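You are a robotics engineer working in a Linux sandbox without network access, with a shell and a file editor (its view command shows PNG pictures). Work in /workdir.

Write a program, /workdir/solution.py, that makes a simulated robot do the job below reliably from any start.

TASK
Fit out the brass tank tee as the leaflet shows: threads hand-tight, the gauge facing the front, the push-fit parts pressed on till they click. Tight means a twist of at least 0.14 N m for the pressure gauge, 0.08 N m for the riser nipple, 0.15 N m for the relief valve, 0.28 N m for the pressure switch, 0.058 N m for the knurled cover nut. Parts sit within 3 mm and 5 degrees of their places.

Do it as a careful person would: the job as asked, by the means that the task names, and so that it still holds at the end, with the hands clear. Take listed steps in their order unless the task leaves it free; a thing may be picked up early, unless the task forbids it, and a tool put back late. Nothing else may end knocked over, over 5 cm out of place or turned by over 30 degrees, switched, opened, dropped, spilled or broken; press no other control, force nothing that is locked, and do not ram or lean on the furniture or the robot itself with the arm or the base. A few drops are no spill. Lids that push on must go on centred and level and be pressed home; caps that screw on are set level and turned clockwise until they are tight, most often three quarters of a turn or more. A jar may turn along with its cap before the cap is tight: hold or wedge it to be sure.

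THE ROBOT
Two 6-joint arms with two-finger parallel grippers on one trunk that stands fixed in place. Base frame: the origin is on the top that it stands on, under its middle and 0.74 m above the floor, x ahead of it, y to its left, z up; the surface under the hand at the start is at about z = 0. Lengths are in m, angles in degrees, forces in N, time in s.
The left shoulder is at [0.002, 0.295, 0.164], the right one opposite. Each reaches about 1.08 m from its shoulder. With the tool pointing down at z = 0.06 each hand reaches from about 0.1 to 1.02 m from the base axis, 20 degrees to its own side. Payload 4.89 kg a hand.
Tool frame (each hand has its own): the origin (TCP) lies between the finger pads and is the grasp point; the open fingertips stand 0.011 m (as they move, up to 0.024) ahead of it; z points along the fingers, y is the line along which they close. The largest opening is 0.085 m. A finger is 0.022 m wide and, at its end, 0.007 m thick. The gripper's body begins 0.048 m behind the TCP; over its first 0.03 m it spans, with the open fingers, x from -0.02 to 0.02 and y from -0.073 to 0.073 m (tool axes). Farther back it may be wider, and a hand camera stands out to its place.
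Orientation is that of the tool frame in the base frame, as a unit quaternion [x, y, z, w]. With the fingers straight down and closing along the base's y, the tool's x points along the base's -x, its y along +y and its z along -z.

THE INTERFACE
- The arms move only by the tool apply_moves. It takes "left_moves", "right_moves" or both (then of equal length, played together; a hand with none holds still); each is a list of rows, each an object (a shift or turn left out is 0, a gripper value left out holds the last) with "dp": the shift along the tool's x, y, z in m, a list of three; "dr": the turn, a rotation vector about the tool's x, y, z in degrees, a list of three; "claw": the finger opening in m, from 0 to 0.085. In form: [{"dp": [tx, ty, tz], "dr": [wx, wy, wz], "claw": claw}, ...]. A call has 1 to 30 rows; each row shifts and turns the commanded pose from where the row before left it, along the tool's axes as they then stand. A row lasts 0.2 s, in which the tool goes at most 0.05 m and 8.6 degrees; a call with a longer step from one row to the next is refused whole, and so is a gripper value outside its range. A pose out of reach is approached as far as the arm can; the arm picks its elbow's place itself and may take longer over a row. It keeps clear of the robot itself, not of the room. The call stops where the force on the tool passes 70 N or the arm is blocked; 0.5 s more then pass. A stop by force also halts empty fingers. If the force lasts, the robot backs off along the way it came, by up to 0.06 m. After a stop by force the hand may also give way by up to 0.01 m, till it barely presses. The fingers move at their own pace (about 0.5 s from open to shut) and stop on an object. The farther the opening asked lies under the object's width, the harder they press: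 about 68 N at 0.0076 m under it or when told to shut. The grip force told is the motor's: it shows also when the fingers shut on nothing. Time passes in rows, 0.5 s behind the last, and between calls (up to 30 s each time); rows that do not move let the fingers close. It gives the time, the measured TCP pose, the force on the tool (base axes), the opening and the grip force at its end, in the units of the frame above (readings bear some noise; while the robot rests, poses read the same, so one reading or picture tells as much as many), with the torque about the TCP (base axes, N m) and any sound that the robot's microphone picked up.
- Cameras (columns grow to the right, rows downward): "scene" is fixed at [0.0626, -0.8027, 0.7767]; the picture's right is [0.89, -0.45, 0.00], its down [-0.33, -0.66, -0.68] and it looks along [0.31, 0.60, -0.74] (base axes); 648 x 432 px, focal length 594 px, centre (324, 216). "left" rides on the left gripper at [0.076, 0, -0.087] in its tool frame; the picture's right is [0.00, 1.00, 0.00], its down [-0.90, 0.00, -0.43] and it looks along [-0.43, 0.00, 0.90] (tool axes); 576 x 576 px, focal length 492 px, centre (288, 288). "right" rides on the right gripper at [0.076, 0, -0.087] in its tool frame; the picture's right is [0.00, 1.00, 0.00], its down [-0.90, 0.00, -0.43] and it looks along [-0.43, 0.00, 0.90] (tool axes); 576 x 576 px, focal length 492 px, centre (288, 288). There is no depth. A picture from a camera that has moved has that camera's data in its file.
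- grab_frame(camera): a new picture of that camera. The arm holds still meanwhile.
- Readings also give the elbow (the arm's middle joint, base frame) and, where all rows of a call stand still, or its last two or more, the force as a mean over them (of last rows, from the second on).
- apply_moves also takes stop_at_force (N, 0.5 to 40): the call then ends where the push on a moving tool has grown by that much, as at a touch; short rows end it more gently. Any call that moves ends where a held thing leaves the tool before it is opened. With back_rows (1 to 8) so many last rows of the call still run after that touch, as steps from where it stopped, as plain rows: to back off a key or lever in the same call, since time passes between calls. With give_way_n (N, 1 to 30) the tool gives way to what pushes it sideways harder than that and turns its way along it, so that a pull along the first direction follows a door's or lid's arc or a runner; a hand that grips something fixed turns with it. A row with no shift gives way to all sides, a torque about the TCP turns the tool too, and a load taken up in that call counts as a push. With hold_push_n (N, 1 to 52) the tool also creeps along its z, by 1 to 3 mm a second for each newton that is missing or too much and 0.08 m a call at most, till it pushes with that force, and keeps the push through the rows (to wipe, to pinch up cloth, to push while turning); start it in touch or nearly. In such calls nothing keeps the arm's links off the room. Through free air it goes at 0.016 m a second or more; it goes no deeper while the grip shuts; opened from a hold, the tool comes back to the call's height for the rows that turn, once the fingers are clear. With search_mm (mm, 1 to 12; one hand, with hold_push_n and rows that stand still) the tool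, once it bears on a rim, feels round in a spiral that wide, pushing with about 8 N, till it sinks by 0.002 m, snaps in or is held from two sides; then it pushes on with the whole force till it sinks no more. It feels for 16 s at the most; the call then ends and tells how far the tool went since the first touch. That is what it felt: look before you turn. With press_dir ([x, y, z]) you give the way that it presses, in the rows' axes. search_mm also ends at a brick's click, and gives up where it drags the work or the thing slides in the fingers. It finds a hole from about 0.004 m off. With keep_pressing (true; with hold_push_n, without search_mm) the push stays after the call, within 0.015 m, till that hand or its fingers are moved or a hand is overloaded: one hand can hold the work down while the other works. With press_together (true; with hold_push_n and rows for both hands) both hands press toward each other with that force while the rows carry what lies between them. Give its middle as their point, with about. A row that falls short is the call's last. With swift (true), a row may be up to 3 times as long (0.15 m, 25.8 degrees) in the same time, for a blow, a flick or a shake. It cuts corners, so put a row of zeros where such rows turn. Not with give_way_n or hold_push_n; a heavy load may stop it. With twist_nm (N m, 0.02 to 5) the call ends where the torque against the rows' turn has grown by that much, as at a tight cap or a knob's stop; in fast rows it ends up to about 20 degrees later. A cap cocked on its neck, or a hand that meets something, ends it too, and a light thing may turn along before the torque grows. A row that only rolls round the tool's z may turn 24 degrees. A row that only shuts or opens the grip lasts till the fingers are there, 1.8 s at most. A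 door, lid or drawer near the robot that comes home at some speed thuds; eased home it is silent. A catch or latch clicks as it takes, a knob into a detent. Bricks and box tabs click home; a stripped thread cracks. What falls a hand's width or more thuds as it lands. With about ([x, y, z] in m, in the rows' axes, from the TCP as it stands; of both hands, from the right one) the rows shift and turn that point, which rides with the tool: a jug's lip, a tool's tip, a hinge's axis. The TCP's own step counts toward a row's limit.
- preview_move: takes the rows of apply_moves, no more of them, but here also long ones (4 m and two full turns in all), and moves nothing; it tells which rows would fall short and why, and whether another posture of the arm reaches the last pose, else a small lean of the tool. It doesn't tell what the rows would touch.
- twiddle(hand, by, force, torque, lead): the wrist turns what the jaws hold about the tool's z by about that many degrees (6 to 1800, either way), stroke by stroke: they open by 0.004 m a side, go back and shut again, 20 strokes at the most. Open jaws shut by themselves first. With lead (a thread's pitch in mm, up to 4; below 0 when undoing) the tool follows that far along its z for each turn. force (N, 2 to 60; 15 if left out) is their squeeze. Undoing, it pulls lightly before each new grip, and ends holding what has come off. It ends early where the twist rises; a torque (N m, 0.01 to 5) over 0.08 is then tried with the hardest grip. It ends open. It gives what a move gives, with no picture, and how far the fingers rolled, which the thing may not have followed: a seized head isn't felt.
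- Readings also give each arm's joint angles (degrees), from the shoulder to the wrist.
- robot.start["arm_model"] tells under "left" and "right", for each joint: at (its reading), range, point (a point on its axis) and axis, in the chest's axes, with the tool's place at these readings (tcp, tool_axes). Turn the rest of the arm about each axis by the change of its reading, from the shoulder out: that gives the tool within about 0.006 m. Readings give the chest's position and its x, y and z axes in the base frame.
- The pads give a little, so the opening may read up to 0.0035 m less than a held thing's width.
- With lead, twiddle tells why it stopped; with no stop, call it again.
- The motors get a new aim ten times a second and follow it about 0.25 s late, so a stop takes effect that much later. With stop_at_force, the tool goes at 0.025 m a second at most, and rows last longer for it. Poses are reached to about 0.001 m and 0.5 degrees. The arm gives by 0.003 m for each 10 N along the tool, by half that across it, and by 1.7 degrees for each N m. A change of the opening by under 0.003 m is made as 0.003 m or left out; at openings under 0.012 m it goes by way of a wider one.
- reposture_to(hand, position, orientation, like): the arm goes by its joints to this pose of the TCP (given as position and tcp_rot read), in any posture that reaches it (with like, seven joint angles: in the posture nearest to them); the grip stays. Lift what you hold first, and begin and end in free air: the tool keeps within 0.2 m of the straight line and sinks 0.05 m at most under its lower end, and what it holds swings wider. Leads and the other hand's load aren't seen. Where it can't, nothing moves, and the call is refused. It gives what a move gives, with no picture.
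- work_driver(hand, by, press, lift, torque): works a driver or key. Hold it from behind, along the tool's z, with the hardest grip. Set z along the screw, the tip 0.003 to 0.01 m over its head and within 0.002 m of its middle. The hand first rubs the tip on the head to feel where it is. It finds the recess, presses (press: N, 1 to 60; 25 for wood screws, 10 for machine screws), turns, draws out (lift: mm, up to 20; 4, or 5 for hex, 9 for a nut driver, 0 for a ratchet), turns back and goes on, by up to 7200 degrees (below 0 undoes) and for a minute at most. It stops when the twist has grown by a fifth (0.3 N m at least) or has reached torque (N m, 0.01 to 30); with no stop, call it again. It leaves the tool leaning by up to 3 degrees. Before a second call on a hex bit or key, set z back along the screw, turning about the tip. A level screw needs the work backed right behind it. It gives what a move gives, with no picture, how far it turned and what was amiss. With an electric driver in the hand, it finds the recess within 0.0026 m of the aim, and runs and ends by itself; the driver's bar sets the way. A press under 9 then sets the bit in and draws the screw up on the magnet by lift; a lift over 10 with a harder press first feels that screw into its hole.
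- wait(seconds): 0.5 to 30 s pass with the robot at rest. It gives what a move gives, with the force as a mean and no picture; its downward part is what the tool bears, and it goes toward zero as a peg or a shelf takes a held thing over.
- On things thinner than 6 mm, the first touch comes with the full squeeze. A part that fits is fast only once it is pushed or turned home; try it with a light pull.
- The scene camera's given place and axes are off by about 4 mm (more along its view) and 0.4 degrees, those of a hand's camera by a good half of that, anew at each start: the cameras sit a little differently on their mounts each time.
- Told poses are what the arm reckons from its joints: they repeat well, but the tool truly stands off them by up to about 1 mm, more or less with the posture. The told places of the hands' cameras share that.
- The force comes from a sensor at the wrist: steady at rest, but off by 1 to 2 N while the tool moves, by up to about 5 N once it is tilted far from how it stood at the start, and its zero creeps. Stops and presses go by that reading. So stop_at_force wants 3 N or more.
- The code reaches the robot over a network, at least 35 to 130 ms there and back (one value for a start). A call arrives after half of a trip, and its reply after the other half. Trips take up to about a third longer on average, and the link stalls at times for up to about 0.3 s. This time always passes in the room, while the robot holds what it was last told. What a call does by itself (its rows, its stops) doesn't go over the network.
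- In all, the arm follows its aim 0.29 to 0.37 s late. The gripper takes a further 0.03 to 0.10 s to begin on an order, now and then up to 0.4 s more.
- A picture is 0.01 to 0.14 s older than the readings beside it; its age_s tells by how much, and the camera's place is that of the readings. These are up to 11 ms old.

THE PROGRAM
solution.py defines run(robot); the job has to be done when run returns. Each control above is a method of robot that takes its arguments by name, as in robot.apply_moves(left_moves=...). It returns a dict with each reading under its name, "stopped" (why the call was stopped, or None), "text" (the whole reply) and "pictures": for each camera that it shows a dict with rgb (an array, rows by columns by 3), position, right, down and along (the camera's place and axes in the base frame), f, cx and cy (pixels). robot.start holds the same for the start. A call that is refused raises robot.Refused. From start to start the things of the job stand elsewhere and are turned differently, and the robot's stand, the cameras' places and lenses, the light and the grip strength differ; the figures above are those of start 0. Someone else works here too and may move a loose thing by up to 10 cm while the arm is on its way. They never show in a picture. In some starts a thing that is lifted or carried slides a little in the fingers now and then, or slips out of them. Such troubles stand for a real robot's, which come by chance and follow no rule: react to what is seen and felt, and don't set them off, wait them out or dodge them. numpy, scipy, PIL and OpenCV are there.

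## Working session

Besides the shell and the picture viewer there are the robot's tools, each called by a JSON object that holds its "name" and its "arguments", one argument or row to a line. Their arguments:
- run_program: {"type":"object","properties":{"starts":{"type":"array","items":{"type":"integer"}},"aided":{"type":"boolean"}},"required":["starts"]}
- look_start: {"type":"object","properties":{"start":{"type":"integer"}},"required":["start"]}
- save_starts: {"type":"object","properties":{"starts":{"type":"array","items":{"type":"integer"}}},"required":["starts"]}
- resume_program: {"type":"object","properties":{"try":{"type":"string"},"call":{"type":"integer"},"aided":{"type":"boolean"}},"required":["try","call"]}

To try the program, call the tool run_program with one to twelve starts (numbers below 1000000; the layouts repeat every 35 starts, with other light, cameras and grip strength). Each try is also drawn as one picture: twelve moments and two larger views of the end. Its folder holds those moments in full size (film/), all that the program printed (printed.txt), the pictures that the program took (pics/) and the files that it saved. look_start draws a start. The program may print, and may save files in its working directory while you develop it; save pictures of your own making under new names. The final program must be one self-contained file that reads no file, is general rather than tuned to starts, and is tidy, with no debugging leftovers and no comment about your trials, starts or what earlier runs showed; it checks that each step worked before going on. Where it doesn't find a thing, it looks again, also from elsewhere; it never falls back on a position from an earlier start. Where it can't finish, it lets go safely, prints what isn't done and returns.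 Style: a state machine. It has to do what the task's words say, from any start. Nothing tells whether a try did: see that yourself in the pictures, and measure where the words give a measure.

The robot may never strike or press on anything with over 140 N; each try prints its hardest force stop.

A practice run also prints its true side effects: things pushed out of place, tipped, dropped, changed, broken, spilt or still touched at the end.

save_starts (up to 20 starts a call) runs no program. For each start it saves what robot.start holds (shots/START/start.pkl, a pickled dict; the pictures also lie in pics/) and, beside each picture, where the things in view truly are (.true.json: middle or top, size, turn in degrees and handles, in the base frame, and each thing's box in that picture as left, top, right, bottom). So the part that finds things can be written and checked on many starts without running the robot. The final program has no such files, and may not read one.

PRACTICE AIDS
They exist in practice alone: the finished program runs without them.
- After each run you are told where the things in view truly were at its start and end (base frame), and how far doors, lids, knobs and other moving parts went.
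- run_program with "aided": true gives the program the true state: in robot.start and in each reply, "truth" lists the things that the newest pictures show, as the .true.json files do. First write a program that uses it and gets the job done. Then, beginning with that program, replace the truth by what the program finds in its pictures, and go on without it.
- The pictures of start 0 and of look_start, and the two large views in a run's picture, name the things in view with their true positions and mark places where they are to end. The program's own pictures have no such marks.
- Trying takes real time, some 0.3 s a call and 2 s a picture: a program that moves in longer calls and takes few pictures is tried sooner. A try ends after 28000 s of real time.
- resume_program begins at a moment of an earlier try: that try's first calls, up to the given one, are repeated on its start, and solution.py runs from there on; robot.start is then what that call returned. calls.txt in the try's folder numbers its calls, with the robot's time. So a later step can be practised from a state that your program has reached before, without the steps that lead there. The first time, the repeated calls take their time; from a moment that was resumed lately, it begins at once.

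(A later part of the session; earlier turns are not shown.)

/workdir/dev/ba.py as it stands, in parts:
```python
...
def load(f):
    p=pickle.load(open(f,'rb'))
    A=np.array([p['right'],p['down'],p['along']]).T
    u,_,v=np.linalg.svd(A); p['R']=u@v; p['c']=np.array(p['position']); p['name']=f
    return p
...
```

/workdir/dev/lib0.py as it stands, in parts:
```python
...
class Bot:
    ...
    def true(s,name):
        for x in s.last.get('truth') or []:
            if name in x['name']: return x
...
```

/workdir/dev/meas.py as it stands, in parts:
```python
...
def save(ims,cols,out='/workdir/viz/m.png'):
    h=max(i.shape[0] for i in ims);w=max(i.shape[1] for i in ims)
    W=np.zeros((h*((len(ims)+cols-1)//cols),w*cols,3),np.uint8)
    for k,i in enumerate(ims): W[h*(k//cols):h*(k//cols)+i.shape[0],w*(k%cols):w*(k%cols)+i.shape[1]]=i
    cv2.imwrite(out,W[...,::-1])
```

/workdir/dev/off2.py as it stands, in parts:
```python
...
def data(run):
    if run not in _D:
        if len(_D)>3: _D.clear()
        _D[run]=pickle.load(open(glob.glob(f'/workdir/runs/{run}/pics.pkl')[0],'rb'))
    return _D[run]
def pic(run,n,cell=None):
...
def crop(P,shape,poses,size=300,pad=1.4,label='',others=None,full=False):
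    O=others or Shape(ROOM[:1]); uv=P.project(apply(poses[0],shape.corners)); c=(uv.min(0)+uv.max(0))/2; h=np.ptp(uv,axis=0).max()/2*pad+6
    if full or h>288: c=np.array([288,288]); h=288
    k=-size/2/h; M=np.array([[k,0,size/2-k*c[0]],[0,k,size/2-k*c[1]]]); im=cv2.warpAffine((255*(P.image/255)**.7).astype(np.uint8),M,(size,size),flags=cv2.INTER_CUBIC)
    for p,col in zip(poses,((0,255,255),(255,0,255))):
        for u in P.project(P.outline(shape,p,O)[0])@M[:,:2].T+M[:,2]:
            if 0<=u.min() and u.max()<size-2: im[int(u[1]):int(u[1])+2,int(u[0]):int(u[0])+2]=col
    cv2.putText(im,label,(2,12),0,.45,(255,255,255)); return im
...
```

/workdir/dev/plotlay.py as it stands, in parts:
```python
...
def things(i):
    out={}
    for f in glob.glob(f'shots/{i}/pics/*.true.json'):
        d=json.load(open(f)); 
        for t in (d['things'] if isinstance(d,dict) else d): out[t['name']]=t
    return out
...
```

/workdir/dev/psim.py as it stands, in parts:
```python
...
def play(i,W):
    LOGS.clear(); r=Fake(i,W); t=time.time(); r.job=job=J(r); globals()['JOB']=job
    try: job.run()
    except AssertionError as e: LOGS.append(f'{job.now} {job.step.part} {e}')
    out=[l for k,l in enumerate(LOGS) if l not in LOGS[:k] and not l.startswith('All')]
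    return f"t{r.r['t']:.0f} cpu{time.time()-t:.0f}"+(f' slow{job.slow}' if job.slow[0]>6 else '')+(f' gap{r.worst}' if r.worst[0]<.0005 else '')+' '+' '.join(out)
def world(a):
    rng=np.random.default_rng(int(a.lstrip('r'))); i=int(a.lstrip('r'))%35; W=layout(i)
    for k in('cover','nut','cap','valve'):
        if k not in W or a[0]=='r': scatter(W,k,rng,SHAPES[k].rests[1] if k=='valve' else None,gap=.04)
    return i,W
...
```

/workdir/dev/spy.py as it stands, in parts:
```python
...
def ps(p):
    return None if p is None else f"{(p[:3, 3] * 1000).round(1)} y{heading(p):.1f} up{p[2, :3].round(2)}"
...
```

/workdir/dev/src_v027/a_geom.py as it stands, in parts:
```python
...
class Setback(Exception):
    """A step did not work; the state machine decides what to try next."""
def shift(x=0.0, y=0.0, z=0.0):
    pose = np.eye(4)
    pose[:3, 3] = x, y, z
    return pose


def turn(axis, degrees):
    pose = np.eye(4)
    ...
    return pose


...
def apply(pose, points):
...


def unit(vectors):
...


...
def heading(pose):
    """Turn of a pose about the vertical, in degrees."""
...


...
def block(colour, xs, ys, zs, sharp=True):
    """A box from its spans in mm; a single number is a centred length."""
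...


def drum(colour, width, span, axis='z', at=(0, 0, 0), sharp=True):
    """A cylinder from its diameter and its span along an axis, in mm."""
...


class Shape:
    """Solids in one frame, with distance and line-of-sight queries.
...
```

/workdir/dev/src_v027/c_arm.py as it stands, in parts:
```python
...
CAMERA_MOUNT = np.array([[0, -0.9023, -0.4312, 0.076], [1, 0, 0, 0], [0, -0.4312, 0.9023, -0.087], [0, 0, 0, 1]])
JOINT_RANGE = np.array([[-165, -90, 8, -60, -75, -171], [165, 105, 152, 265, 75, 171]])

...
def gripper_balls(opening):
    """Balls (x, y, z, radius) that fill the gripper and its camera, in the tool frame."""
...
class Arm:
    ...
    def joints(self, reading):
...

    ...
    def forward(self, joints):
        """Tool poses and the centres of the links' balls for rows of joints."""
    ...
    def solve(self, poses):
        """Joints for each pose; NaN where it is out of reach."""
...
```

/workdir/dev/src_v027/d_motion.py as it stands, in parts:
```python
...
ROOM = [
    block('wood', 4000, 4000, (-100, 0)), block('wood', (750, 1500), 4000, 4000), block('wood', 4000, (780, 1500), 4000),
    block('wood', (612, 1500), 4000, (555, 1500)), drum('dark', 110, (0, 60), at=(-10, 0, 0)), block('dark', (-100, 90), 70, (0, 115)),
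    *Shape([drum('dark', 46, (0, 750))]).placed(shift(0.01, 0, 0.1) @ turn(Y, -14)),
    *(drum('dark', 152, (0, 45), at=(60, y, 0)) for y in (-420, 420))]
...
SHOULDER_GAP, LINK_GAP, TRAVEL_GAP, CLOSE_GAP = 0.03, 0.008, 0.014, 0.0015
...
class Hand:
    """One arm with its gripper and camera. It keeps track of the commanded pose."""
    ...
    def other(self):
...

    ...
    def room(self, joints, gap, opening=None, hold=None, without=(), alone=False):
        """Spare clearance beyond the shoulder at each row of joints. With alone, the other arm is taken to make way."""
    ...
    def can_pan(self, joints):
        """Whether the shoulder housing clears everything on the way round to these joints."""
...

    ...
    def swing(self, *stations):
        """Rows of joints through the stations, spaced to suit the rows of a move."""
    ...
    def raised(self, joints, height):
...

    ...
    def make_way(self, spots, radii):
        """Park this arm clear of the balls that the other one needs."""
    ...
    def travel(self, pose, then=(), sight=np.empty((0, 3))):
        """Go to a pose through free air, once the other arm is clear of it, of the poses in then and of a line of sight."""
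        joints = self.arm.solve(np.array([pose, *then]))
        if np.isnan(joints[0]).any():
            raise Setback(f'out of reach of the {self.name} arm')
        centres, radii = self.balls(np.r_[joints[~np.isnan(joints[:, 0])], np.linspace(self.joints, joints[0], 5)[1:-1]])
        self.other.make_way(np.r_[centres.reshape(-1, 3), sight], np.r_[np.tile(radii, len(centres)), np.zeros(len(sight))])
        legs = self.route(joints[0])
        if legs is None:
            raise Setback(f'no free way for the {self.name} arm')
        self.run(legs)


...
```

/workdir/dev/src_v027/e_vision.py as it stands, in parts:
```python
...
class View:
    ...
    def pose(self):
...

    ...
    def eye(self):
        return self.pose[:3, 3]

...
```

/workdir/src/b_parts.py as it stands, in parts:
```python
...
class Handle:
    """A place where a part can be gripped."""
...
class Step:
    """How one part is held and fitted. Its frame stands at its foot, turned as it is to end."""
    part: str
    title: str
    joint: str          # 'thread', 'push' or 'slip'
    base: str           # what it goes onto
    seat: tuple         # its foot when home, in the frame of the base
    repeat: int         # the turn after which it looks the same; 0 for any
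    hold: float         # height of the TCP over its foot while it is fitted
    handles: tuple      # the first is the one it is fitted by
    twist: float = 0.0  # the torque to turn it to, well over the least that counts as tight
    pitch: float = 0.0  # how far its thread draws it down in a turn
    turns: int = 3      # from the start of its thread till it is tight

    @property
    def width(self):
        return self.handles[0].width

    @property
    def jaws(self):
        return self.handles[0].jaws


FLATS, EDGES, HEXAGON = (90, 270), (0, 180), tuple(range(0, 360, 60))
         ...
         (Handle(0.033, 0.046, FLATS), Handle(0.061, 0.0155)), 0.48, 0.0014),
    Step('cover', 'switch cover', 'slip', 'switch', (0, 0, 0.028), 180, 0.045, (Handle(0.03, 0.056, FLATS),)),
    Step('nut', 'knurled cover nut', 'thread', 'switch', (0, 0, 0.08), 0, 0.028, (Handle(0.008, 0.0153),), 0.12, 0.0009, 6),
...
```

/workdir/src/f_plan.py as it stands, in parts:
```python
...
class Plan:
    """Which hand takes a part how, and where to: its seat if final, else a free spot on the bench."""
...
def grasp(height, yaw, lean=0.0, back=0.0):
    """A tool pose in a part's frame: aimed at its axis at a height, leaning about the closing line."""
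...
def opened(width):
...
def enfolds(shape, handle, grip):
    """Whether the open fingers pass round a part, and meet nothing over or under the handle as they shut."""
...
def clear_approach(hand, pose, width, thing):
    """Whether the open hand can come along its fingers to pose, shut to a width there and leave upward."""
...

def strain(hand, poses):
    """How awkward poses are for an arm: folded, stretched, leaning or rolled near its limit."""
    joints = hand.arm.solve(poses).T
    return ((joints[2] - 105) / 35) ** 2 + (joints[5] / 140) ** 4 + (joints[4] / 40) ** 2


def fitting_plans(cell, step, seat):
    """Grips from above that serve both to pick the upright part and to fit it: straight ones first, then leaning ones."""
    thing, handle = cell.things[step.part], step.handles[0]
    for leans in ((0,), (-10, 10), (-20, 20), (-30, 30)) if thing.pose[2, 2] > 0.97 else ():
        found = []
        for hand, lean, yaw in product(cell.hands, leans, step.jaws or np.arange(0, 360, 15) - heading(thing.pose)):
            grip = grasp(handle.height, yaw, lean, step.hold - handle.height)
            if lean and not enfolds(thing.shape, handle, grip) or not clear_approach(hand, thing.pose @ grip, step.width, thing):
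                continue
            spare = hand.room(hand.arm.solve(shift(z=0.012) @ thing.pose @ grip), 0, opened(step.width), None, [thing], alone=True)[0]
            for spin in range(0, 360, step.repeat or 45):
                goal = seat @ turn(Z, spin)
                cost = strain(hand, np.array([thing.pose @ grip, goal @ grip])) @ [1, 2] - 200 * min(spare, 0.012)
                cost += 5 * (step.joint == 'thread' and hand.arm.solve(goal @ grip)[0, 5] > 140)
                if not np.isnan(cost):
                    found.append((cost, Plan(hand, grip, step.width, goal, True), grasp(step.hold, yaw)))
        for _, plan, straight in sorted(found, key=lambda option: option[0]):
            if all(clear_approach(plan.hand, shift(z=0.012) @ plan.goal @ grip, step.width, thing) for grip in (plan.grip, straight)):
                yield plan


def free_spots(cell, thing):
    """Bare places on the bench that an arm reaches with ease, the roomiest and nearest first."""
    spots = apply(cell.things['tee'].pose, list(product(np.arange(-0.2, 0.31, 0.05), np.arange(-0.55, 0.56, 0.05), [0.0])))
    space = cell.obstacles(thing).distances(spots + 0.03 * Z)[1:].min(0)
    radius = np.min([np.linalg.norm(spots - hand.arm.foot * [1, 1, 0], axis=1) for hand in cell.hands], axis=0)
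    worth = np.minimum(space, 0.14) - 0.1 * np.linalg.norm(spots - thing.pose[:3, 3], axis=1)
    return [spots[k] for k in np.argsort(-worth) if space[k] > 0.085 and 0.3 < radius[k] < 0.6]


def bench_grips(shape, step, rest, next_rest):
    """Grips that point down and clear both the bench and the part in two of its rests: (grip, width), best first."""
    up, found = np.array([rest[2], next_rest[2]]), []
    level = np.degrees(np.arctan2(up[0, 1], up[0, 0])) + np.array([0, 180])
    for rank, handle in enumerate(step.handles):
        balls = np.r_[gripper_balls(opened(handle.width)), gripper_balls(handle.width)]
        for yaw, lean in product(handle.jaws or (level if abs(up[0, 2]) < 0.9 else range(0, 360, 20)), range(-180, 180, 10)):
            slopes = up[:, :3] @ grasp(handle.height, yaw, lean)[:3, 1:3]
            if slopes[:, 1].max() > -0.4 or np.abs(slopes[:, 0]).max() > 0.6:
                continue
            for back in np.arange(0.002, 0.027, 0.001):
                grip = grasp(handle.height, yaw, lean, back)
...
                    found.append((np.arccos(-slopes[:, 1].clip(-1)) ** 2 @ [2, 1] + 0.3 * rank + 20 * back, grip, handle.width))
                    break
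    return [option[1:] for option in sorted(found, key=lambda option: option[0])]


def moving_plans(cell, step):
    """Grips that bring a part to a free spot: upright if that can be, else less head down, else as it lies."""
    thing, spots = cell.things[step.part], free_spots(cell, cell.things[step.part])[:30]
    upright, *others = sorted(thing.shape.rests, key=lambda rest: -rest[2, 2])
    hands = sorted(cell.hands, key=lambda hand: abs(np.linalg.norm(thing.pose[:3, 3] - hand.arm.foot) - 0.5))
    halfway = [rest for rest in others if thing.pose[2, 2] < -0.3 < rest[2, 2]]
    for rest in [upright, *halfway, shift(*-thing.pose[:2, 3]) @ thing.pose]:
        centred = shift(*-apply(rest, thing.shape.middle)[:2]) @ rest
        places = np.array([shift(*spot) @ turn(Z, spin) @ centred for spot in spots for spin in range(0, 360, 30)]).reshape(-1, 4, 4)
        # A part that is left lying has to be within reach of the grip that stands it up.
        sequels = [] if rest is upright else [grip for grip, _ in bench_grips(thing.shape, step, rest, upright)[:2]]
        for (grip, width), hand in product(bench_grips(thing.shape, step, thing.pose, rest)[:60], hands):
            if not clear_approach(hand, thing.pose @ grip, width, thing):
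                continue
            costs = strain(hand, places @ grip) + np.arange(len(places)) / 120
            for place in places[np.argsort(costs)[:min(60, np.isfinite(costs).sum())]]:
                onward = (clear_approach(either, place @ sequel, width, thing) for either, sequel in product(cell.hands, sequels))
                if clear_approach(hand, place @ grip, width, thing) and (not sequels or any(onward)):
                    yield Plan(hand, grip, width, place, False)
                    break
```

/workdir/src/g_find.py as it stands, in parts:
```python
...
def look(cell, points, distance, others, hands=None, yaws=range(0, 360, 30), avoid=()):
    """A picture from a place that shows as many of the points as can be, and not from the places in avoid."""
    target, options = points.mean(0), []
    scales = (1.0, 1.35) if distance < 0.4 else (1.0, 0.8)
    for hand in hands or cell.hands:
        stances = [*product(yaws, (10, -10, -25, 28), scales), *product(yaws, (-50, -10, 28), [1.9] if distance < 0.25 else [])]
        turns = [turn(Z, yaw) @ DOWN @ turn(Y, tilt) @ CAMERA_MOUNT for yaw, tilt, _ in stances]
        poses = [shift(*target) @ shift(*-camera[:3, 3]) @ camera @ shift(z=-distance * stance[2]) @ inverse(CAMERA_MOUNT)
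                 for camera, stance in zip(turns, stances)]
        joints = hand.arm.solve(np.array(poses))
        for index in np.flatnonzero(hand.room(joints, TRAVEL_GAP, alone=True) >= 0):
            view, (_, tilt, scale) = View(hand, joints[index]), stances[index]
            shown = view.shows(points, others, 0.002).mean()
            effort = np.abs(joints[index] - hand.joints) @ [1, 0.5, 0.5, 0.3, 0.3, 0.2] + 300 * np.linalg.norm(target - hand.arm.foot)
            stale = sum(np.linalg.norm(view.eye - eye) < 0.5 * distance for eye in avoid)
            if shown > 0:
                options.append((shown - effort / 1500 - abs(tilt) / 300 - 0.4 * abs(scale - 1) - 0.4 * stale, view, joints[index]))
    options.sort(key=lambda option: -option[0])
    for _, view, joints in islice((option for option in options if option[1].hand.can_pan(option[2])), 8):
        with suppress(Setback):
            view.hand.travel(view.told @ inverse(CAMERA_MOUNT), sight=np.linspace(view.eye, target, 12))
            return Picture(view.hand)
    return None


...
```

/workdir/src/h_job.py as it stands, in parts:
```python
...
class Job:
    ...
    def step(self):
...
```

{"name": "run_program", "arguments": {
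  "starts": [9]
}}

```text
start 9: the program ran to its end; ended at 131 s after 64 calls; force stops 0; side effects: none; picture: runs/029_start9/film.png
truly, at the start (base frame, m): switch cover middle [0.489, -0.531, 0.026], turned -117.0 degrees; pressure gauge middle [0.267, 0.19, 0.067], turned -90.0 degrees; relief valve middle [0.423, 0.19, 0.067], turned -90.0 degrees; riser nipple middle [0.346, 0.19, 0.057], turned -90.0 degrees; pressure switch middle [0.296, -0.39, 0.064], turned -90.0 degrees; knurled cover nut middle [0.188, -0.314, 0.008], turned -122.0 degrees; push-fit ball valve middle [0.394, 0.105, 0.019], turned -162.0 degrees; blue pipe stub middle [0.411, -0.39, 0.061], turned -90.0 degrees; push-fit end cap middle [0.093, 0.015, 0.016], turned 22.0 degrees; leaflet middle [0.572, -0.094, 0.133], turned -94.0 degrees
truly, at the end (base frame, m): switch cover middle [0.489, -0.531, 0.026], turned -117.0 degrees; pressure gauge middle [0.267, 0.19, 0.067], turned -90.0 degrees; relief valve middle [0.423, 0.19, 0.067], turned -90.0 degrees; riser nipple middle [0.346, 0.19, 0.057], turned -90.0 degrees; pressure switch middle [0.296, -0.39, 0.064], turned -90.0 degrees; knurled cover nut middle [0.188, -0.314, 0.008], turned -122.0 degrees; push-fit ball valve middle [0.394, 0.105, 0.019], turned -162.0 degrees; blue pipe stub middle [0.411, -0.39, 0.061], turned -90.0 degrees; push-fit end cap middle [0.093, 0.015, 0.016], turned 22.0 degrees
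```

```bash
cd /workdir; grep -v END runs/029_start9/log.txt | cut -c1-150 | awk '{printf "%s; ", $0} END{print ""}' | fold -w 3000; cat runs/029_start9/printed.txt; ls runs/029_start9/pics
```

```text
l 0.05 0 r0.280 elbow 153/153 room 37 err 0.7  [-0. -0. -1.]; l 0.05 0 r0.265 elbow 155/155 room 24 err 0.8  [ 0. -0. -1.]; l 0.05 0 r0.250 elbow 157/156 room 9 err 0.9  [ 0.  0. -0.]; l 0.05 0 r0.235 elbow 158/158 room -5 err 0.4  [ 0.  0. -0.]; l 0.05 0 r0.220 elbow 160/159 room -18 err 7.9  [-0.  0. -0.]; l 0.05 90 r0.280 elbow 153/153 room 37 err 1.1  [ 0. -0. -1.]; l 0.05 90 r0.265 elbow 155/155 room 24 err 0.7  [ 0.  0. -1.]; l 0.05 90 r0.250 elbow 157/156 room 9 err 0.1  [-1.  0. -1.]; l 0.05 90 r0.235 elbow 158/158 room -5 err 0.5  [ 0.  0. -1.]; l 0.05 90 r0.220 elbow 160/159 room -18 err 9.7  [-0. -0. -0.]; skip out of reach of the left arm; l 0.03 270 r0.280 elbow 155/155 room 17 err 0.8  [ 0. -0. -1.]; l 0.03 270 r0.265 elbow 157/157 room 14 err 0.8  [ 0. -0. -1.]; l 0.03 270 r0.250 elbow 159/159 room -2 err 0.2  [-0. -0. -1.]; l 0.03 270 r0.235 elbow 160/159 room -17 err 12.6  [-0.  0. -1.]; r 0.05 0 r0.280 elbow 153/153 room 37 err 0.5  [-1. -0.  0.]; r 0.05 0 r0.265 elbow 155/155 room 24 err 0.4  [-1.  0. -0.]; r 0.05 0 r0.250 elbow 157/157 room 9 err 0.5  [-1.  0. -1.]; r 0.05 0 r0.235 elbow 158/158 room -5 err 0.5  [-0. -0. -1.]; r 0.05 0 r0.220 elbow 160/159 room -18 err 8.3  [-0. -1. -0.]; r 0.05 90 r0.280 elbow 153/153 room 37 err 0.5  [ 0. -1. -0.]; r 0.05 90 r0.265 elbow 155/155 room 24 err 0.6  [-1. -0.  0.]; r 0.05 90 r0.250 elbow 157/156 room 9 err 0.7  [-0. -0.  0.]; r 0.05 90 r0.235 elbow 158/158 room -5 err 0.5  [-0. -0.  0.]; r 0.05 90 r0.220 elbow 160/159 room -18 err 10.3  [-1. -1. -1.]; r 0.1 180 r0.280 elbow 148/148 room 68 err 0.5  [-0.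 -1. -0.]; r 0.1 180 r0.265 elbow 149/149 room 55 err 0.6  [ 0. -0.  0.]; r 0.1 180 r0.250 elbow 151/150 room 44 err 0.5  [-0.  0. -1.]; r 0.1 180 r0.235 elbow 152/152 room 33 err 0.3  [-1. -1. -0.]; r 0.1 180 r0.220 elbow 153/153 room 23 err 0.4  [-0. -1.  0.]; r 0.1 180 r0.205 elbow 154/154 room 12 err 0.8  [-1.  0. -1.]; r 0.1 180 r0.190 elbow 155/154 room -11 err 15.7  [-1. -0. -1.]; r 0.03 270 r0.280 elbow 155/155 room 17 err 0.9  [-0. -0. -0.]; r 0.03 270 r0.265 elbow 157/157 room 14 err 0.6  [-1. -1. -0.]; r 0.03 270 r0.250 elbow 159/159 room -2 err 0.6  [-0. -1. -0.]; r 0.03 270 r0.235 elbow 160/159 room -17 err 12.7  [-1. -0.  0.]; 
000_left.json
000_left.png
000_right.json
000_right.png
000_scene.json
000_scene.png
079_left.json
079_left.png
083_right.json
083_right.png
```

```bash
cd /workdir; sed -i 's/\[165, 105, 152, 265/[165, 105, 159, 265/' src/c_arm.py; cd dev; (python3 psim.py 0 2 4 5 6 9 > /tmp/pa.txt 2>&1 & python3 psim.py 12 13 14 17 18 28 > /tmp/pb.txt 2>&1; wait); sort -n /tmp/pa.txt /tmp/pb.txt | sed 's/Not done.*/FAIL/' | cut -c1-330; python3 - <<'E'
import sys; sys.argv=['x']
from off2 import *
n=len(data('029_start9')['pics']); ims=[]
for k in (n-2,n-1):
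    cell,P=pic('029_start9',k); ims.append(crop(P,Shape(ROOM[4:7]),[np.eye(4)],500,full=True))
save(ims,2)
E
```

```text
0 t410 cpu33 [valve r move 30] cap/pick: no free way for the right arm FAIL
2 t490 cpu24 slow(14, 'carry') [cover r 30] [valve l move 0] valve/carry: no free way for the left arm [valve l move 30]
4 t238 cpu7 cover/choose_grip: no grip reaches it FAIL
5 t264 cpu8 [switch l 10] nut/find: no look at nut FAIL
6 t289 cpu56 slow(20, 'carry') [cover r 20] cover/pick: no free way for the right arm [cover r move 20] cover/carry: no free way for the right arm FAIL
9 t441 cpu29 [valve l move 30] cap/choose_grip: no grip reaches it FAIL
12 t462 cpu20 slow(11, 'carry') [valve l move 0] [valve l move 30]
13 t363 cpu63 slow(19, 'carry') [nut r 20] [valve r move 0] valve/carry: no free way for the right arm FAIL
14 t247 cpu9 [switch l 10] cover/choose_grip: no grip reaches it FAIL
17 t239 cpu9 gap(np.float64(-0.0366), 'look_around', 'gauge', 'right', 38) cover/choose_grip: no grip reaches it FAIL
18 t384 cpu43 slow(12, 'carry') [switch l 10] [valve r move 0] valve/pick: no free way for the right arm [valve r move 10] valve/carry: no free way for the right arm [valve r move 30] FAIL
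28 t452 cpu12 gap(np.float64(-0.0028), 'look_around', 'gauge', 'left', 38) [valve l move 0] [valve l move 30]
```

View /workdir/viz/m.png

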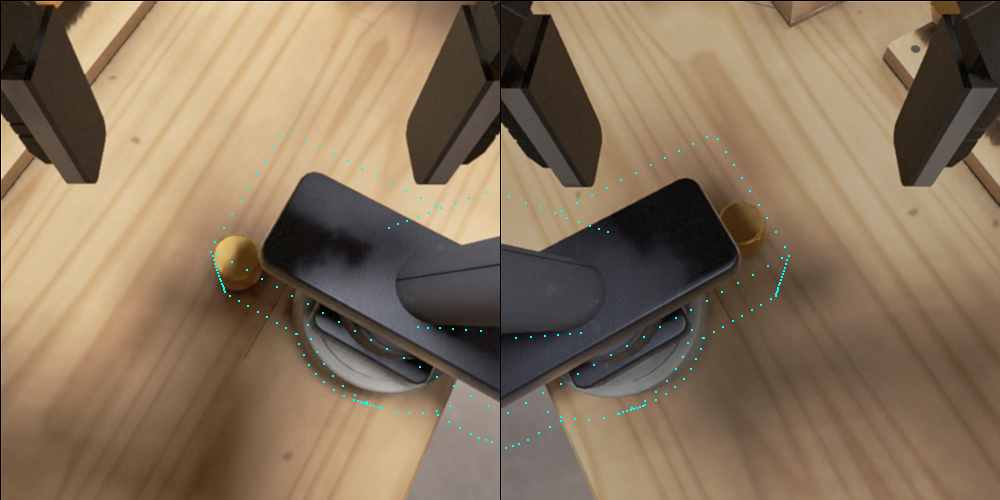

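```bash
cd /workdir/dev; python3 - <<'E'
import sys; sys.argv=['x']
from off2 import *
n=len(data('029_start9')['pics']); Ps=[pic('029_start9',k)[1] for k in (n-2,n-1)]
def ray(P,u): 
    px=288-(np.array(u)-250)*576/500; d=P.pose[:3,:3]@np.r_[(px-P.centre)/P.focal,1]; return P.eye,unit(d)
def tri(a,b):
    R=[ray(Ps[0],a),ray(Ps[1],b)]; A=sum(np.eye(3)-np.outer(d,d) for _,d in R); x=np.linalg.solve(A,sum((np.eye(3)-np.outer(d,d))@e for e,d in R))
    return (x*1000).round(), round(np.linalg.norm(np.cross(x-R[0][0],R[0][1]))*1000,1)
print([P.eye for P in Ps])
print(tri((310,168),(242,260)),tri((259,258),(192,174)),tri((310,168),(192,174)),tri((259,258),(242,260)),'cap',tri((238,257),(242,222)), 'post',tri((398,285),(103,285)))
for z in (.09,.1,.11): print(z,[ ((e+d*(z-e[2])/d[2])*1000).round() for e,d in (ray(Ps[0],u) for u in ((310,168),(259,258),(480,370)))])
E
```

```text
[array([0.0486, 0.0707, 0.3   ]), array([ 0.0501, -0.0694,  0.2986])]
(array([ 71., -26., 109.]), np.float64(0.4)) (array([ 71.,  25., 106.]), np.float64(1.0)) (array([ 65.,  -1., 159.]), np.float64(0.6)) (array([83.,  0., -3.]), np.float64(0.8)) cap (array([91., 14., 32.]), np.float64(1.2)) post (array([ 7.,  1., 94.]), np.float64(1.3))
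0.09 [array([ 72., -35.,  90.]), array([72., 22., 90.]), array([-46.,  17.,  90.])]
0.1 [array([ 71., -30., 100.]), array([ 70.,  24., 100.]), array([-42.,  20., 100.])]
0.11 [array([ 70., -25., 110.]), array([ 69.,  26., 110.]), array([-37.,  22., 110.])]
```

```bash
cd /workdir; python3 - <<'E'
def sub(f,a,b):
    s=open(f).read(); assert a in s,(f,a); open(f,'w').write(s.replace(a,b,1))
sub('src/d_motion.py',"drum('dark', 110, (0, 60), at=(-10, 0, 0)), block('dark', (-100, 90), 70, (0, 115)),","drum('dark', 110, (0, 90), at=(-10, 0, 0)), block('dark', (-100, 74), 56, (88, 110)),")
E
cd dev; python3 - <<'E'
import json,cv2,glob,numpy as np
from meas import save
ims=[]
for i in (29,22,28,17):
    best=None
    for f in glob.glob(f'/workdir/shots/{i}/pics/*.true.json'):
        for t in json.load(open(f))['things']:
            if ('ball' if i!=17 else 'switch cover') in t['name'] and 'box' in t and (best is None or t['box'][2]-t['box'][0]>best[0]): best=(t['box'][2]-t['box'][0],f,t)
    w,f,t=best; im=cv2.imread(f.replace('.true.json','.png'))[...,::-1]; b=t['box']; c=((b[0]+b[2])/2,(b[1]+b[3])/2); h=int(max(w,b[3]-b[1])*3)
    ims.append(cv2.resize(cv2.getRectSubPix(np.ascontiguousarray(im),(h,h),c),(300,300),interpolation=cv2.INTER_CUBIC)); print(i,f[-22:],t['centre'],t['yaw'])
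save(ims,4)
E
```

```text
29 ics/000_left.true.json [0.48, 0.003, 0.023] 15.0
22 ics/000_left.true.json [0.39, 0.084, 0.019] 148.0
28 cs/000_scene.true.json [0.334, 0.28, 0.019] -11.0
17 cs/000_scene.true.json [0.2, -0.301, 0.026] 92.0
```

View /workdir/viz/m.png

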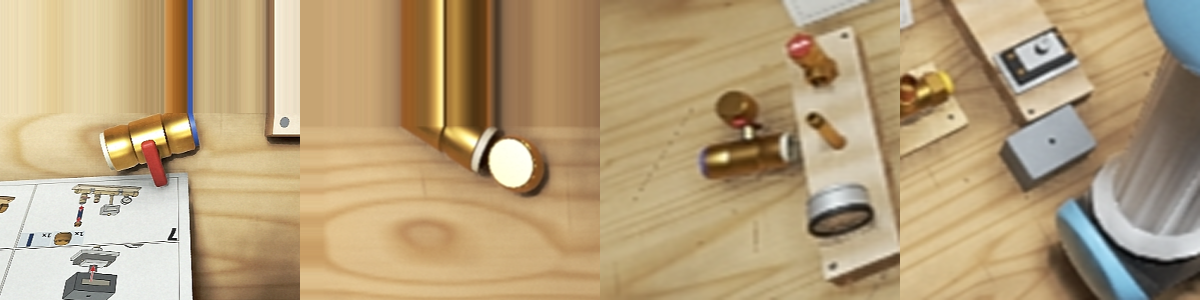

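```bash
cd /workdir/dev; cat > t5.py <<'E'
import sys,os; A=sys.argv[1:]; os.environ['HALT']='1'
from psim import *
import psim
old=Hand.route
def route(s,goal):
    r=old(s,goal)
    if r is None:
        hold=s.load and (s.load.shape,s.load.hold)
        print('  route',s.name,s.joints.round(),'->',goal.round(),'tcp',s.pose[:3,3].round(2),s.arm.forward(goal)[0][0,:3,3].round(2),'pan',s.can_pan(goal),'ends',s.room([s.joints,goal],TRAVEL_GAP,hold=hold),'alone',s.room([s.joints,goal],TRAVEL_GAP,hold=hold,alone=True),'other',s.other.joints.round())
    return r
Hand.route=route
for a in A:
    print(a)
    try: print(play(*world(a)))
    except Setback as e: print('  ',psim.JOB.step.part,psim.JOB.now,e)
E
(python3 t5.py 0 6 > /tmp/pa.txt 2>&1 & python3 t5.py 13 18 2 > /tmp/pb.txt 2>&1; wait); cat /tmp/pa.txt /tmp/pb.txt | sed -E 's/ +/ /g; s/\. /,/g' | cut -c1-250 | uniq
```

```text
0
 route left [-25,17,68,84,-0,-25.] -> [ 35,-20,105,85,0,0.] tcp [0.56 0.04 0.37] [0.42 0.51 0.36] pan False ends [-0.0085 0.0504] alone [-0.0085 0.0504] other [-27,-21,102,81,0,-27.]
 route left [-25,17,68,84,-0,-25.] -> [ 35,-40,125,85,0,0.] tcp [0.56 0.04 0.37] [0.31 0.43 0.28] pan False ends [-0.0085 0.0042] alone [-0.0085 0.0042] other [-27,-21,102,81,0,-27.]
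 route left [-25,17,68,84,-0,-25.] -> [ 50,-20,105,85,0,0.] tcp [0.56 0.04 0.37] [0.38 0.6 0.36] pan False ends [-0.0085 0.0516] alone [-0.0085 0.0516] other [-27,-21,102,81,0,-27.]
 route left [-25,17,68,84,-0,-25.] -> [ 50,-40,125,85,0,0.] tcp [0.56 0.04 0.37] [0.3 0.5 0.28] pan False ends [-0.0085 0.0076] alone [-0.0085 0.0076] other [-27,-21,102,81,0,-27.]
 route right [-27,-21,102,81,0,-27.] -> [-35,-20,105,85,0,0.] tcp [ 0.42 -0.45 0.38] [ 0.42 -0.51 0.36] pan False ends [0.0729 0.0503] alone [0.0729 0.0503] other [ 20,-20,105,85,-0,0.]
 route right [-27,-21,102,81,0,-27.] -> [-35,-40,125,85,0,0.] tcp [ 0.42 -0.45 0.38] [ 0.31 -0.44 0.28] pan False ends [0.0729 0.0041] alone [0.0729 0.0041] other [ 20,-20,105,85,-0,0.]
 route right [-27,-21,102,81,0,-27.] -> [-50,-20,105,85,0,0.] tcp [ 0.42 -0.45 0.38] [ 0.38 -0.6 0.36] pan False ends [0.0729 0.0446] alone [0.0729 0.0446] other [ 20,-20,105,85,-0,0.]
 route right [-27,-21,102,81,0,-27.] -> [-50,-40,125,85,0,0.] tcp [ 0.42 -0.45 0.38] [ 0.3 -0.5 0.28] pan False ends [0.0729 0.0076] alone [0.0729 0.0076] other [ 20,-20,105,85,-0,0.]
 route right [ -9,-35,113,78,0,-9.] -> [ 83,34,81,115,0,-7.] tcp [ 0.32 -0.32 0.35] [0.01 0.28 0.11] pan True ends [0.0716 0.0108] alone [0.0716 0.0108] other [ 70,-20,105,85,-0,0.]
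 cap pick no free way for the right arm
6
 route left [-29,22,69,91,-0,-29.] -> [ 35,-20,105,85,0,0.] tcp [ 0.56 -0.02 0.31] [0.42 0.51 0.36] pan False ends [-0.0097 0.0503] alone [-0.0097 0.0503] other [-72,8,86,93,0,-72.]
 route left [-29,22,69,91,-0,-29.] -> [ 35,-40,125,85,0,0.] tcp [ 0.56 -0.02 0.31] [0.31 0.43 0.28] pan False ends [-0.0097 0.0041] alone [-0.0097 0.0041] other [-72,8,86,93,0,-72.]
 route left [-29,22,69,91,-0,-29.] -> [ 50,-20,105,85,0,0.] tcp [ 0.56 -0.02 0.31] [0.38 0.6 0.36] pan False ends [-0.0097 0.0515] alone [-0.0097 0.0515] other [-72,8,86,93,0,-72.]
 route left [-29,22,69,91,-0,-29.] -> [ 50,-40,125,85,0,0.] tcp [ 0.56 -0.02 0.31] [0.3 0.5 0.28] pan False ends [-0.0097 0.0076] alone [-0.0097 0.0076] other [-72,8,86,93,0,-72.]
 route right [ 24,-21,118,97,-0,114.] -> [ 65,60,34,101,19,108.] tcp [ 0.32 -0.16 0.27] [0.24 0.47 0.12] pan True ends [0.022 0.0122] alone [0.022 0.0425] other [ 20,-20,105,85,-0,-0.]
 cover pick no free way for the right arm
13
 route left [-28,20,72,92,-0,-28.] -> [ 35,-20,105,85,0,0.] tcp [0.56 0,0.31] [0.42 0.51 0.36] pan False ends [-0.0103 0.0503] alone [-0.0103 0.0503] other [-18,-19,109,91,-0,-18.]
 route left [-28,20,72,92,-0,-28.] -> [ 35,-40,125,85,0,0.] tcp [0.56 0,0.31] [0.31 0.43 0.28] pan False ends [-0.0103 0.004 ] alone [-0.0103 0.004 ] other [-18,-19,109,91,-0,-18.]
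 route left [-28,20,72,92,-0,-28.] -> [ 50,-20,105,85,0,0.] tcp [0.56 0,0.31] [0.38 0.6 0.36] pan False ends [-0.0103 0.0516] alone [-0.0103 0.0516] other [-18,-19,109,91,-0,-18.]
 route left [-28,20,72,92,-0,-28.] -> [ 50,-40,125,85,0,0.] tcp [0.56 0,0.31] [0.3 0.5 0.28] pan False ends [-0.0103 0.0075] alone [-0.0103 0.0075] other [-18,-19,109,91,-0,-18.]
 route right [-18,-19,109,91,-0,-18.] -> [-35,-20,105,85,0,0.] tcp [ 0.44 -0.4 0.32] [ 0.42 -0.51 0.36] pan False ends [0.0155 0.0503] alone [0.0155 0.0503] other [ 20,-20,105,85,-0,0.]
 route right [-18,-19,109,91,-0,-18.] -> [-35,-40,125,85,0,0.] tcp [ 0.44 -0.4 0.32] [ 0.31 -0.43 0.28] pan False ends [0.0155 0.004 ] alone [0.0155 0.004 ] other [ 20,-20,105,85,-0,0.]
 route right [-18,-19,109,91,-0,-18.] -> [-50,-20,105,85,0,0.] tcp [ 0.44 -0.4 0.32] [ 0.38 -0.6 0.36] pan False ends [0.0155 0.0445] alone [0.0155 0.0445] other [ 20,-20,105,85,-0,0.]
 route right [-18,-19,109,91,-0,-18.] -> [-50,-40,125,85,0,0.] tcp [ 0.44 -0.4 0.32] [ 0.3 -0.5 0.28] pan False ends [0.0155 0.0075] alone [0.0155 0.0075] other [ 20,-20,105,85,-0,0.]
 route left [125,-40,125,85,-0,0.] -> [-15,-20,105,85,0,0.] tcp [0.05 0.67 0.28] [0.36 0.2 0.36] pan True ends [0.0317 0.0111] alone [0.0449 0.0858] other [66,30,87,87,5,10.]
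 route right [66,30,87,87,5,10.] -> [ 68,51,79,187,-24,15.] tcp [0.13 0.13 0.1 ] [0.36 0.4 0.14] pan True ends [0.0253 0.0067] alone [0.0253 0.0376] other [125,-40,125,85,-0,0.]
 valve carry no free way for the right arm
18
 route left [-25,3,85,87,-0,-25.] -> [ 35,-20,105,85,0,0.] tcp [0.47 0.08 0.36] [0.42 0.51 0.36] pan False ends [0.0589 0.0503] alone [0.0589 0.0503] other [-16,-12,95,83,-0,-16.]
 route left [-25,3,85,87,-0,-25.] -> [ 35,-40,125,85,0,0.] tcp [0.47 0.08 0.36] [0.31 0.43 0.28] pan False ends [0.0589 0.004 ] alone [0.0589 0.004 ] other [-16,-12,95,83,-0,-16.]
 route left [-25,3,85,87,-0,-25.] -> [ 50,-20,105,85,0,0.] tcp [0.47 0.08 0.36] [0.38 0.6 0.36] pan False ends [0.0589 0.0515] alone [0.0589 0.0515] other [-16,-12,95,83,-0,-16.]
 route left [-25,3,85,87,-0,-25.] -> [ 50,-40,125,85,0,0.] tcp [0.47 0.08 0.36] [0.3 0.5 0.28] pan False ends [0.0589 0.0075] alone [0.0589 0.0075] other [-16,-12,95,83,-0,-16.]
 route right [-16,-12,95,83,-0,-16.] -> [-35,-20,105,85,0,0.] tcp [ 0.48 -0.4 0.39] [ 0.42 -0.51 0.36] pan False ends [0.0676 0.0502] alone [0.0676 0.0502] other [ 20,-20,105,85,-0,-0.]
 route right [-16,-12,95,83,-0,-16.] -> [-35,-40,125,85,0,0.] tcp [ 0.48 -0.4 0.39] [ 0.31 -0.43 0.28] pan False ends [0.0676 0.0041] alone [0.0676 0.0041] other [ 20,-20,105,85,-0,-0.]
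 route right [-16,-12,95,83,-0,-16.] -> [-50,-20,105,85,0,0.] tcp [ 0.48 -0.4 0.39] [ 0.38 -0.6 0.36] pan False ends [0.0676 0.0445] alone [0.0676 0.0445] other [ 20,-20,105,85,-0,-0.]
 route right [-16,-12,95,83,-0,-16.] -> [-50,-40,125,85,0,0.] tcp [ 0.48 -0.4 0.39] [ 0.3 -0.5 0.28] pan False ends [0.0676 0.0076] alone [0.0676 0.0076] other [ 20,-20,105,85,-0,-0.]
 route right [-14,-25,140,119,10,107.] -> [-125,-20,105,85,0,0.] tcp [ 0.38 -0.32 0.15] [-0.03 -0.78 0.36] pan False ends [0.0529 0.0625] alone [0.0529 0.0625] other [-35,-9,126,117,-0,10.]
 route right [ -5,-20,105,85,-0,-0.] -> [-125,-20,105,85,0,0.] tcp [ 0.42 -0.32 0.36] [-0.03 -0.78 0.36] pan False ends [0.0859 0.0625] alone [0.0859 0.0625] other [-29,-2,118,115,-0,31.]
 route right [-35,-20,105,85,-0,-0.] -> [ 71,36,77,113,-0,-87.] tcp [ 0.42 -0.51 0.36] [0.17 0.29 0.11] pan True ends [0.0859 0.0053] alone [0.0859 0.0318] other [-15,-20,105,85,-0,0.]
 valve pick no free way for the right arm
2
 route left [-14,4,82,86,-0,-14.] -> [ 35,-20,105,85,0,0.] tcp [0.54 0.17 0.37] [0.42 0.51 0.36] pan False ends [0.0141 0.0503] alone [0.0141 0.0503] other [ 4,4,92,96,0,4.]
 route left [-14,4,82,86,-0,-14.] -> [ 35,-40,125,85,0,0.] tcp [0.54 0.17 0.37] [0.31 0.43 0.28] pan False ends [0.0141 0.004 ] alone [0.0141 0.004 ] other [ 4,4,92,96,0,4.]
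 route left [-14,4,82,86,-0,-14.] -> [ 50,-20,105,85,0,0.] tcp [0.54 0.17 0.37] [0.38 0.6 0.36] pan False ends [0.0141 0.0515] alone [0.0141 0.0515] other [ 4,4,92,96,0,4.]
 route left [-14,4,82,86,-0,-14.] -> [ 50,-40,125,85,0,0.] tcp [0.54 0.17 0.37] [0.3 0.5 0.28] pan False ends [0.0141 0.0076] alone [0.0141 0.0076] other [ 4,4,92,96,0,4.]
 route right [ 4,4,92,96,0,4.] -> [-35,-20,105,85,0,0.] tcp [ 0.57 -0.25 0.3 ] [ 0.42 -0.51 0.36] pan False ends [-0.0194 0.0503] alone [-0.0194 0.0503] other [ 20,-20,105,85,-0,0.]
 route right [ 4,4,92,96,0,4.] -> [-35,-40,125,85,0,0.] tcp [ 0.57 -0.25 0.3 ] [ 0.31 -0.43 0.28] pan False ends [-0.0194 0.0042] alone [-0.0194 0.0042] other [ 20,-20,105,85,-0,0.]
 route right [ 4,4,92,96,0,4.] -> [-50,-20,105,85,0,0.] tcp [ 0.57 -0.25 0.3 ] [ 0.38 -0.6 0.36] pan False ends [-0.0194 0.0445] alone [-0.0194 0.0445] other [ 20,-20,105,85,-0,0.]
 route right [ 4,4,92,96,0,4.] -> [-50,-40,125,85,0,0.] tcp [ 0.57 -0.25 0.3 ] [ 0.3 -0.5 0.28] pan False ends [-0.0194 0.0077] alone [-0.0194 0.0077] other [ 20,-20,105,85,-0,0.]
 route right [ 41,-11,119,108,0,-166.] -> [-125,-20,105,85,0,0.] tcp [ 0.27 -0.06 0.22] [-0.03 -0.78 0.36] pan False ends [0.0128 0.0858] alone [0.0128 0.0858] other [-16,-12,126,114,-0,44.]
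t487 cpu10 [cover r 30] [valve l move 0] [valve l move 30]
```

```bash
cd /workdir; python3 - <<'E'
def sub(f,a,b):
    s=open(f).read(); assert a in s,(f,a); open(f,'w').write(s.replace(a,b,1))
f='src/d_motion.py'; s=open(f).read()
a=s.index("    def route("); b=s.index("    @property\n    def parking")
s=s[:a]+'''    def route(self, goal, alone=False):
        """Legs of a free way to the goal joints: direct, over the top, or where detours grown from both ends meet."""
        ends, hold = np.array([self.joints, goal]), self.load and (self.load.shape, self.load.hold)
        at_ends = self.room(ends, TRAVEL_GAP, hold=hold, alone=alone) - 0.001
        if at_ends[1] < -0.03 or not self.can_pan(goal):
            return None

        def free(*stations):
            path = np.concatenate([stations[:1], *self.swing(*stations)])
            least = np.minimum(0, (at_ends + 0.0005 * np.abs(path[:, None] - ends).max(2)).min(1))
            return (self.room(path, TRAVEL_GAP, hold=hold, alone=alone) >= least).all() and all(map(self.can_pan, stations))

        trees, dice = [[[end]] for end in ends], self.cell.dice
        for height in (0.0, 0.2, 0.28, 0.36, 0.44):
            out, back = ([end, self.raised(end, height)] for end in ends)
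            if free(*out, *back[::-1]):
                return self.swing(*out, *back[::-1])
            for tree, branch in zip(trees, (out, back)):
                tree += [branch] * bool(free(*branch))
        for side in (0, 1) * 150:
            branch = trees[side][dice.integers(len(trees[side]))]
            step = dice.normal(size=6) * [20, 15, 18, 12, 8, 30]
            branch = [*branch, np.clip(branch[-1] + step + np.eye(6)[3] * step[1:3].sum(), *JOINT_RANGE)]
            if free(*branch[-2:]):
                trees[side].append(branch)
                meeting = min(trees[1 - side], key=lambda other: np.linalg.norm((other[-1] - branch[-1])[:3]))
                if free(branch[-1], meeting[-1]):
                    return self.swing(*(meeting + branch[::-1] if side else branch + meeting[::-1]))
        return None

'''+s[b:]
a=s.index("        centres, radii = self.balls(np.r_[joints[~np.isnan"); b=s.index("        if legs is None:\n            raise Setback(f'no free way")
s=s[:a]+'''        legs = self.route(joints[0], alone=True)
        if legs is not None:
            centres, radii = self.balls(np.concatenate([joints[~np.isnan(joints[:, 0])], *(leg[::2] for leg in legs)]))
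            self.other.make_way(np.r_[centres.reshape(-1, 3), sight], np.r_[np.tile(radii, len(centres)), np.zeros(len(sight))])
            legs = self.route(joints[0])
'''+s[b:]
open(f,'w').write(s)

f='src/g_find.py'
sub(f,"*product(yaws, (-50, -10, 28), [1.9] if distance < 0.25 else [])]","*product(yaws, (-70, -50, 28), (1.1, 1.9) if distance < 0.25 else ())]")

f='src/f_plan.py'; s=open(f).read()
a=s.index("def strain("); b=s.index("def free_spots")
s=s[:a]+'''def strain(hand, poses):
    """How awkward poses are for an arm: folded, stretched, leaning, rolled near its limit, or close to the other's column."""
    joints = hand.arm.solve(poses).T
    crowding = np.maximum(0, 0.4 - np.linalg.norm(poses[:, :2, 3] - hand.other.arm.foot[:2], axis=1))
    return ((joints[2] - 105) / 35) ** 2 + (joints[5] / 140) ** 4 + (joints[4] / 40) ** 2 + 20 * crowding


def within_reach(hand, poses, width, thing):
    """A quick first test of many poses for clear_approach."""
    return hand.room(hand.arm.solve(poses), CLOSE_GAP, opened(width), None, [thing], alone=True) >= 0


def fitting_plans(cell, step, seat):
    """Grips from above that serve both to pick the upright part and to fit it, best first."""
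    thing, handle, found = cell.things[step.part], step.handles[0], []
    for lean in range(-30, 31, 10) if thing.pose[2, 2] > 0.97 else ():
        yaws = np.array(step.jaws or np.arange(0, 360, 15) - heading(thing.pose))
        grips = np.array([grasp(handle.height, yaw, lean, step.hold - handle.height) for yaw in yaws])
        for hand in cell.hands if lean == 0 or enfolds(thing.shape, handle, grips[0]) else ():
            spare = hand.room(hand.arm.solve(shift(z=0.012) @ thing.pose @ grips), 0, opened(step.width), None, [thing], alone=True)
            for spin in range(0, 360, step.repeat or 45):
                goal = seat @ turn(Z, spin)
                costs = strain(hand, thing.pose @ grips) + 2 * strain(hand, goal @ grips) + abs(lean) / 3 - 200 * np.minimum(spare, 0.012)
                costs += 5 * (step.joint == 'thread') * (hand.arm.solve(goal @ grips)[:, 5] > 140)
                found += [(costs[k], Plan(hand, grips[k], step.width, goal, True), yaws[k]) for k in np.flatnonzero((spare > 0) & (costs < 99))]
    for _, plan, yaw in sorted(found, key=lambda option: option[0]):
        over = shift(z=0.012) @ plan.goal
        if all(clear_approach(plan.hand, pose, step.width, thing) for pose in (thing.pose @ plan.grip, over @ plan.grip, over @ grasp(step.hold, yaw))):
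            yield plan


'''+s[b:]
a=s.index("def bench_grips")
s=s[:a]+'''def bench_grips(shape, step, rest, next_rest):
    """Grips that point down and clear both the bench and the part in two of its rests: (grip, width), best first."""
    up, found = np.array([rest[2], next_rest[2]]), []
    level = np.degrees(np.arctan2(up[0, 1], up[0, 0])) + np.array([0, 180])
    for rank, handle in enumerate(step.handles):
        balls = np.r_[gripper_balls(opened(handle.width)), gripper_balls(handle.width)]
        for yaw, lean in product(handle.jaws or (level if abs(up[0, 2]) < 0.9 else range(0, 360, 20)), range(-180, 180, 10)):
            slopes = up[:, :3] @ grasp(handle.height, yaw, lean)[:3, 1:3]
            if slopes[:, 1].max() > -0.4 or np.abs(slopes[:, 0]).max() > 0.6:
                continue
            for back in np.arange(0.002, 0.027, 0.001):
                grip = grasp(handle.height, yaw, lean, back)
                over_bench = apply(grip, balls[:, :3]) @ up[:, :3].T + up[:, 3] - balls[:, 3:]
                if over_bench.min() > CLOSE_GAP + 0.0003 and enfolds(shape, handle, grip):
                    found.append((np.arccos(-slopes[:, 1].clip(-1)) ** 2 @ [2, 1] + 0.3 * rank + 20 * back, grip, handle.width))
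                    break
    return [option[1:] for option in sorted(found, key=lambda option: option[0])]


def moving_plans(cell, step):
    """Grips that bring a part to a free spot: upright if that can be, else less head down, else as it lies."""
    thing, spots = cell.things[step.part], free_spots(cell, cell.things[step.part])[:30]
    upright, *others = sorted(thing.shape.rests, key=lambda rest: -rest[2, 2])
    halfway = [rest for rest in others if thing.pose[2, 2] < -0.3 < rest[2, 2]]
    for rest in [upright, *halfway, shift(*-thing.pose[:2, 3]) @ thing.pose]:
        centred = shift(*-apply(rest, thing.shape.middle)[:2]) @ rest
        places = np.array([shift(*spot) @ turn(Z, spin) @ centred for spot in spots for spin in range(0, 360, 30)]).reshape(-1, 4, 4)
        # A part that is left lying has to be within reach of the grip that stands it up.
        sequels = [] if rest is upright else [grip for grip, _ in bench_grips(thing.shape, step, rest, upright)[:2]]
        picks = [(rank / 8 + strain(hand, np.array([thing.pose @ grip]))[0], hand, grip, width)
                 for rank, (grip, width) in enumerate(bench_grips(thing.shape, step, thing.pose, rest)) for hand in cell.hands]
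        for _, hand, grip, width in sorted((pick for pick in picks if pick[0] < 99), key=lambda pick: pick[0]):
            if not clear_approach(hand, thing.pose @ grip, width, thing):
                continue
            costs = strain(hand, places @ grip) + np.arange(len(places)) / 120 + cell.dice.random(len(places))
            for place in places[np.argsort(costs)[:min(60, np.isfinite(costs).sum())]]:
                onward = (clear_approach(either, place @ sequel, width, thing) for either, sequel in product(cell.hands, sequels))
                if clear_approach(hand, place @ grip, width, thing) and (not sequels or any(onward)):
                    yield Plan(hand, grip, width, place, False)
                    break
'''
a=s.index("def within_reach"); b=s.index("def fitting_plans"); s=s[:a]+s[b:]
open(f,'w').write(s)
sub('src/b_parts.py',"(Handle(0.03, 0.056, FLATS),))","(Handle(0.03, 0.056, FLATS), Handle(0.05, 0.056, FLATS), Handle(0.06, 0.056, FLATS)))")
E
cd dev; cat > ps.sh <<'E'
#!/bin/bash
# ps.sh layouts...   (two at a time)
cd /workdir/dev; printf "%s\n" "$@" | xargs -P2 -n1 python3 psim.py 2>&1 | sort -V | sed -E 's/Not done.*/FAIL/; s/np.float64//; s/ for the (left|right) arm//g; s/\[valve . move 30\]//' | cut -c1-${W:-260}
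E
chmod +x ps.sh; ./ps.sh 0 2 4 5 6 9 12 13 14 17 18 28
```

```text
0 t443 cpu24 slow(15, 'carry') 
2 t497 cpu12 [cover r 30] [valve l move 0] 
4 t233 cpu10 cover/choose_grip: no grip reaches it FAIL
5 t292 cpu20 slow(9, 'pick') [switch l 10] switch/pick: no free way nut/find: no look at nut FAIL
6 t482 cpu14 [cover r 20] [nut r 10] [valve l move 0] 
9 t465 cpu12 gap((-0.0008), 'pick', 'cap', 'right', 47)  [cap r 20]
12 t461 cpu12 [valve l move 10] 
13 t460 cpu12 [nut r 20] [valve l move 20] 
14 t278 cpu14 [switch l 10] cover/choose_grip: no grip reaches it FAIL
17 t485 cpu12 gap((-0.0366), 'look_around', 'gauge', 'right', 38) [cover r move 20] [valve l move 0] 
18 t460 cpu14 [switch l 10] [nut r 10] [valve l move 10]  [pipe r 10]
28 t478 cpu25 slow(10, 'carry') gap((-0.0028), 'look_around', 'gauge', 'left', 38) [valve l move 0] 
```

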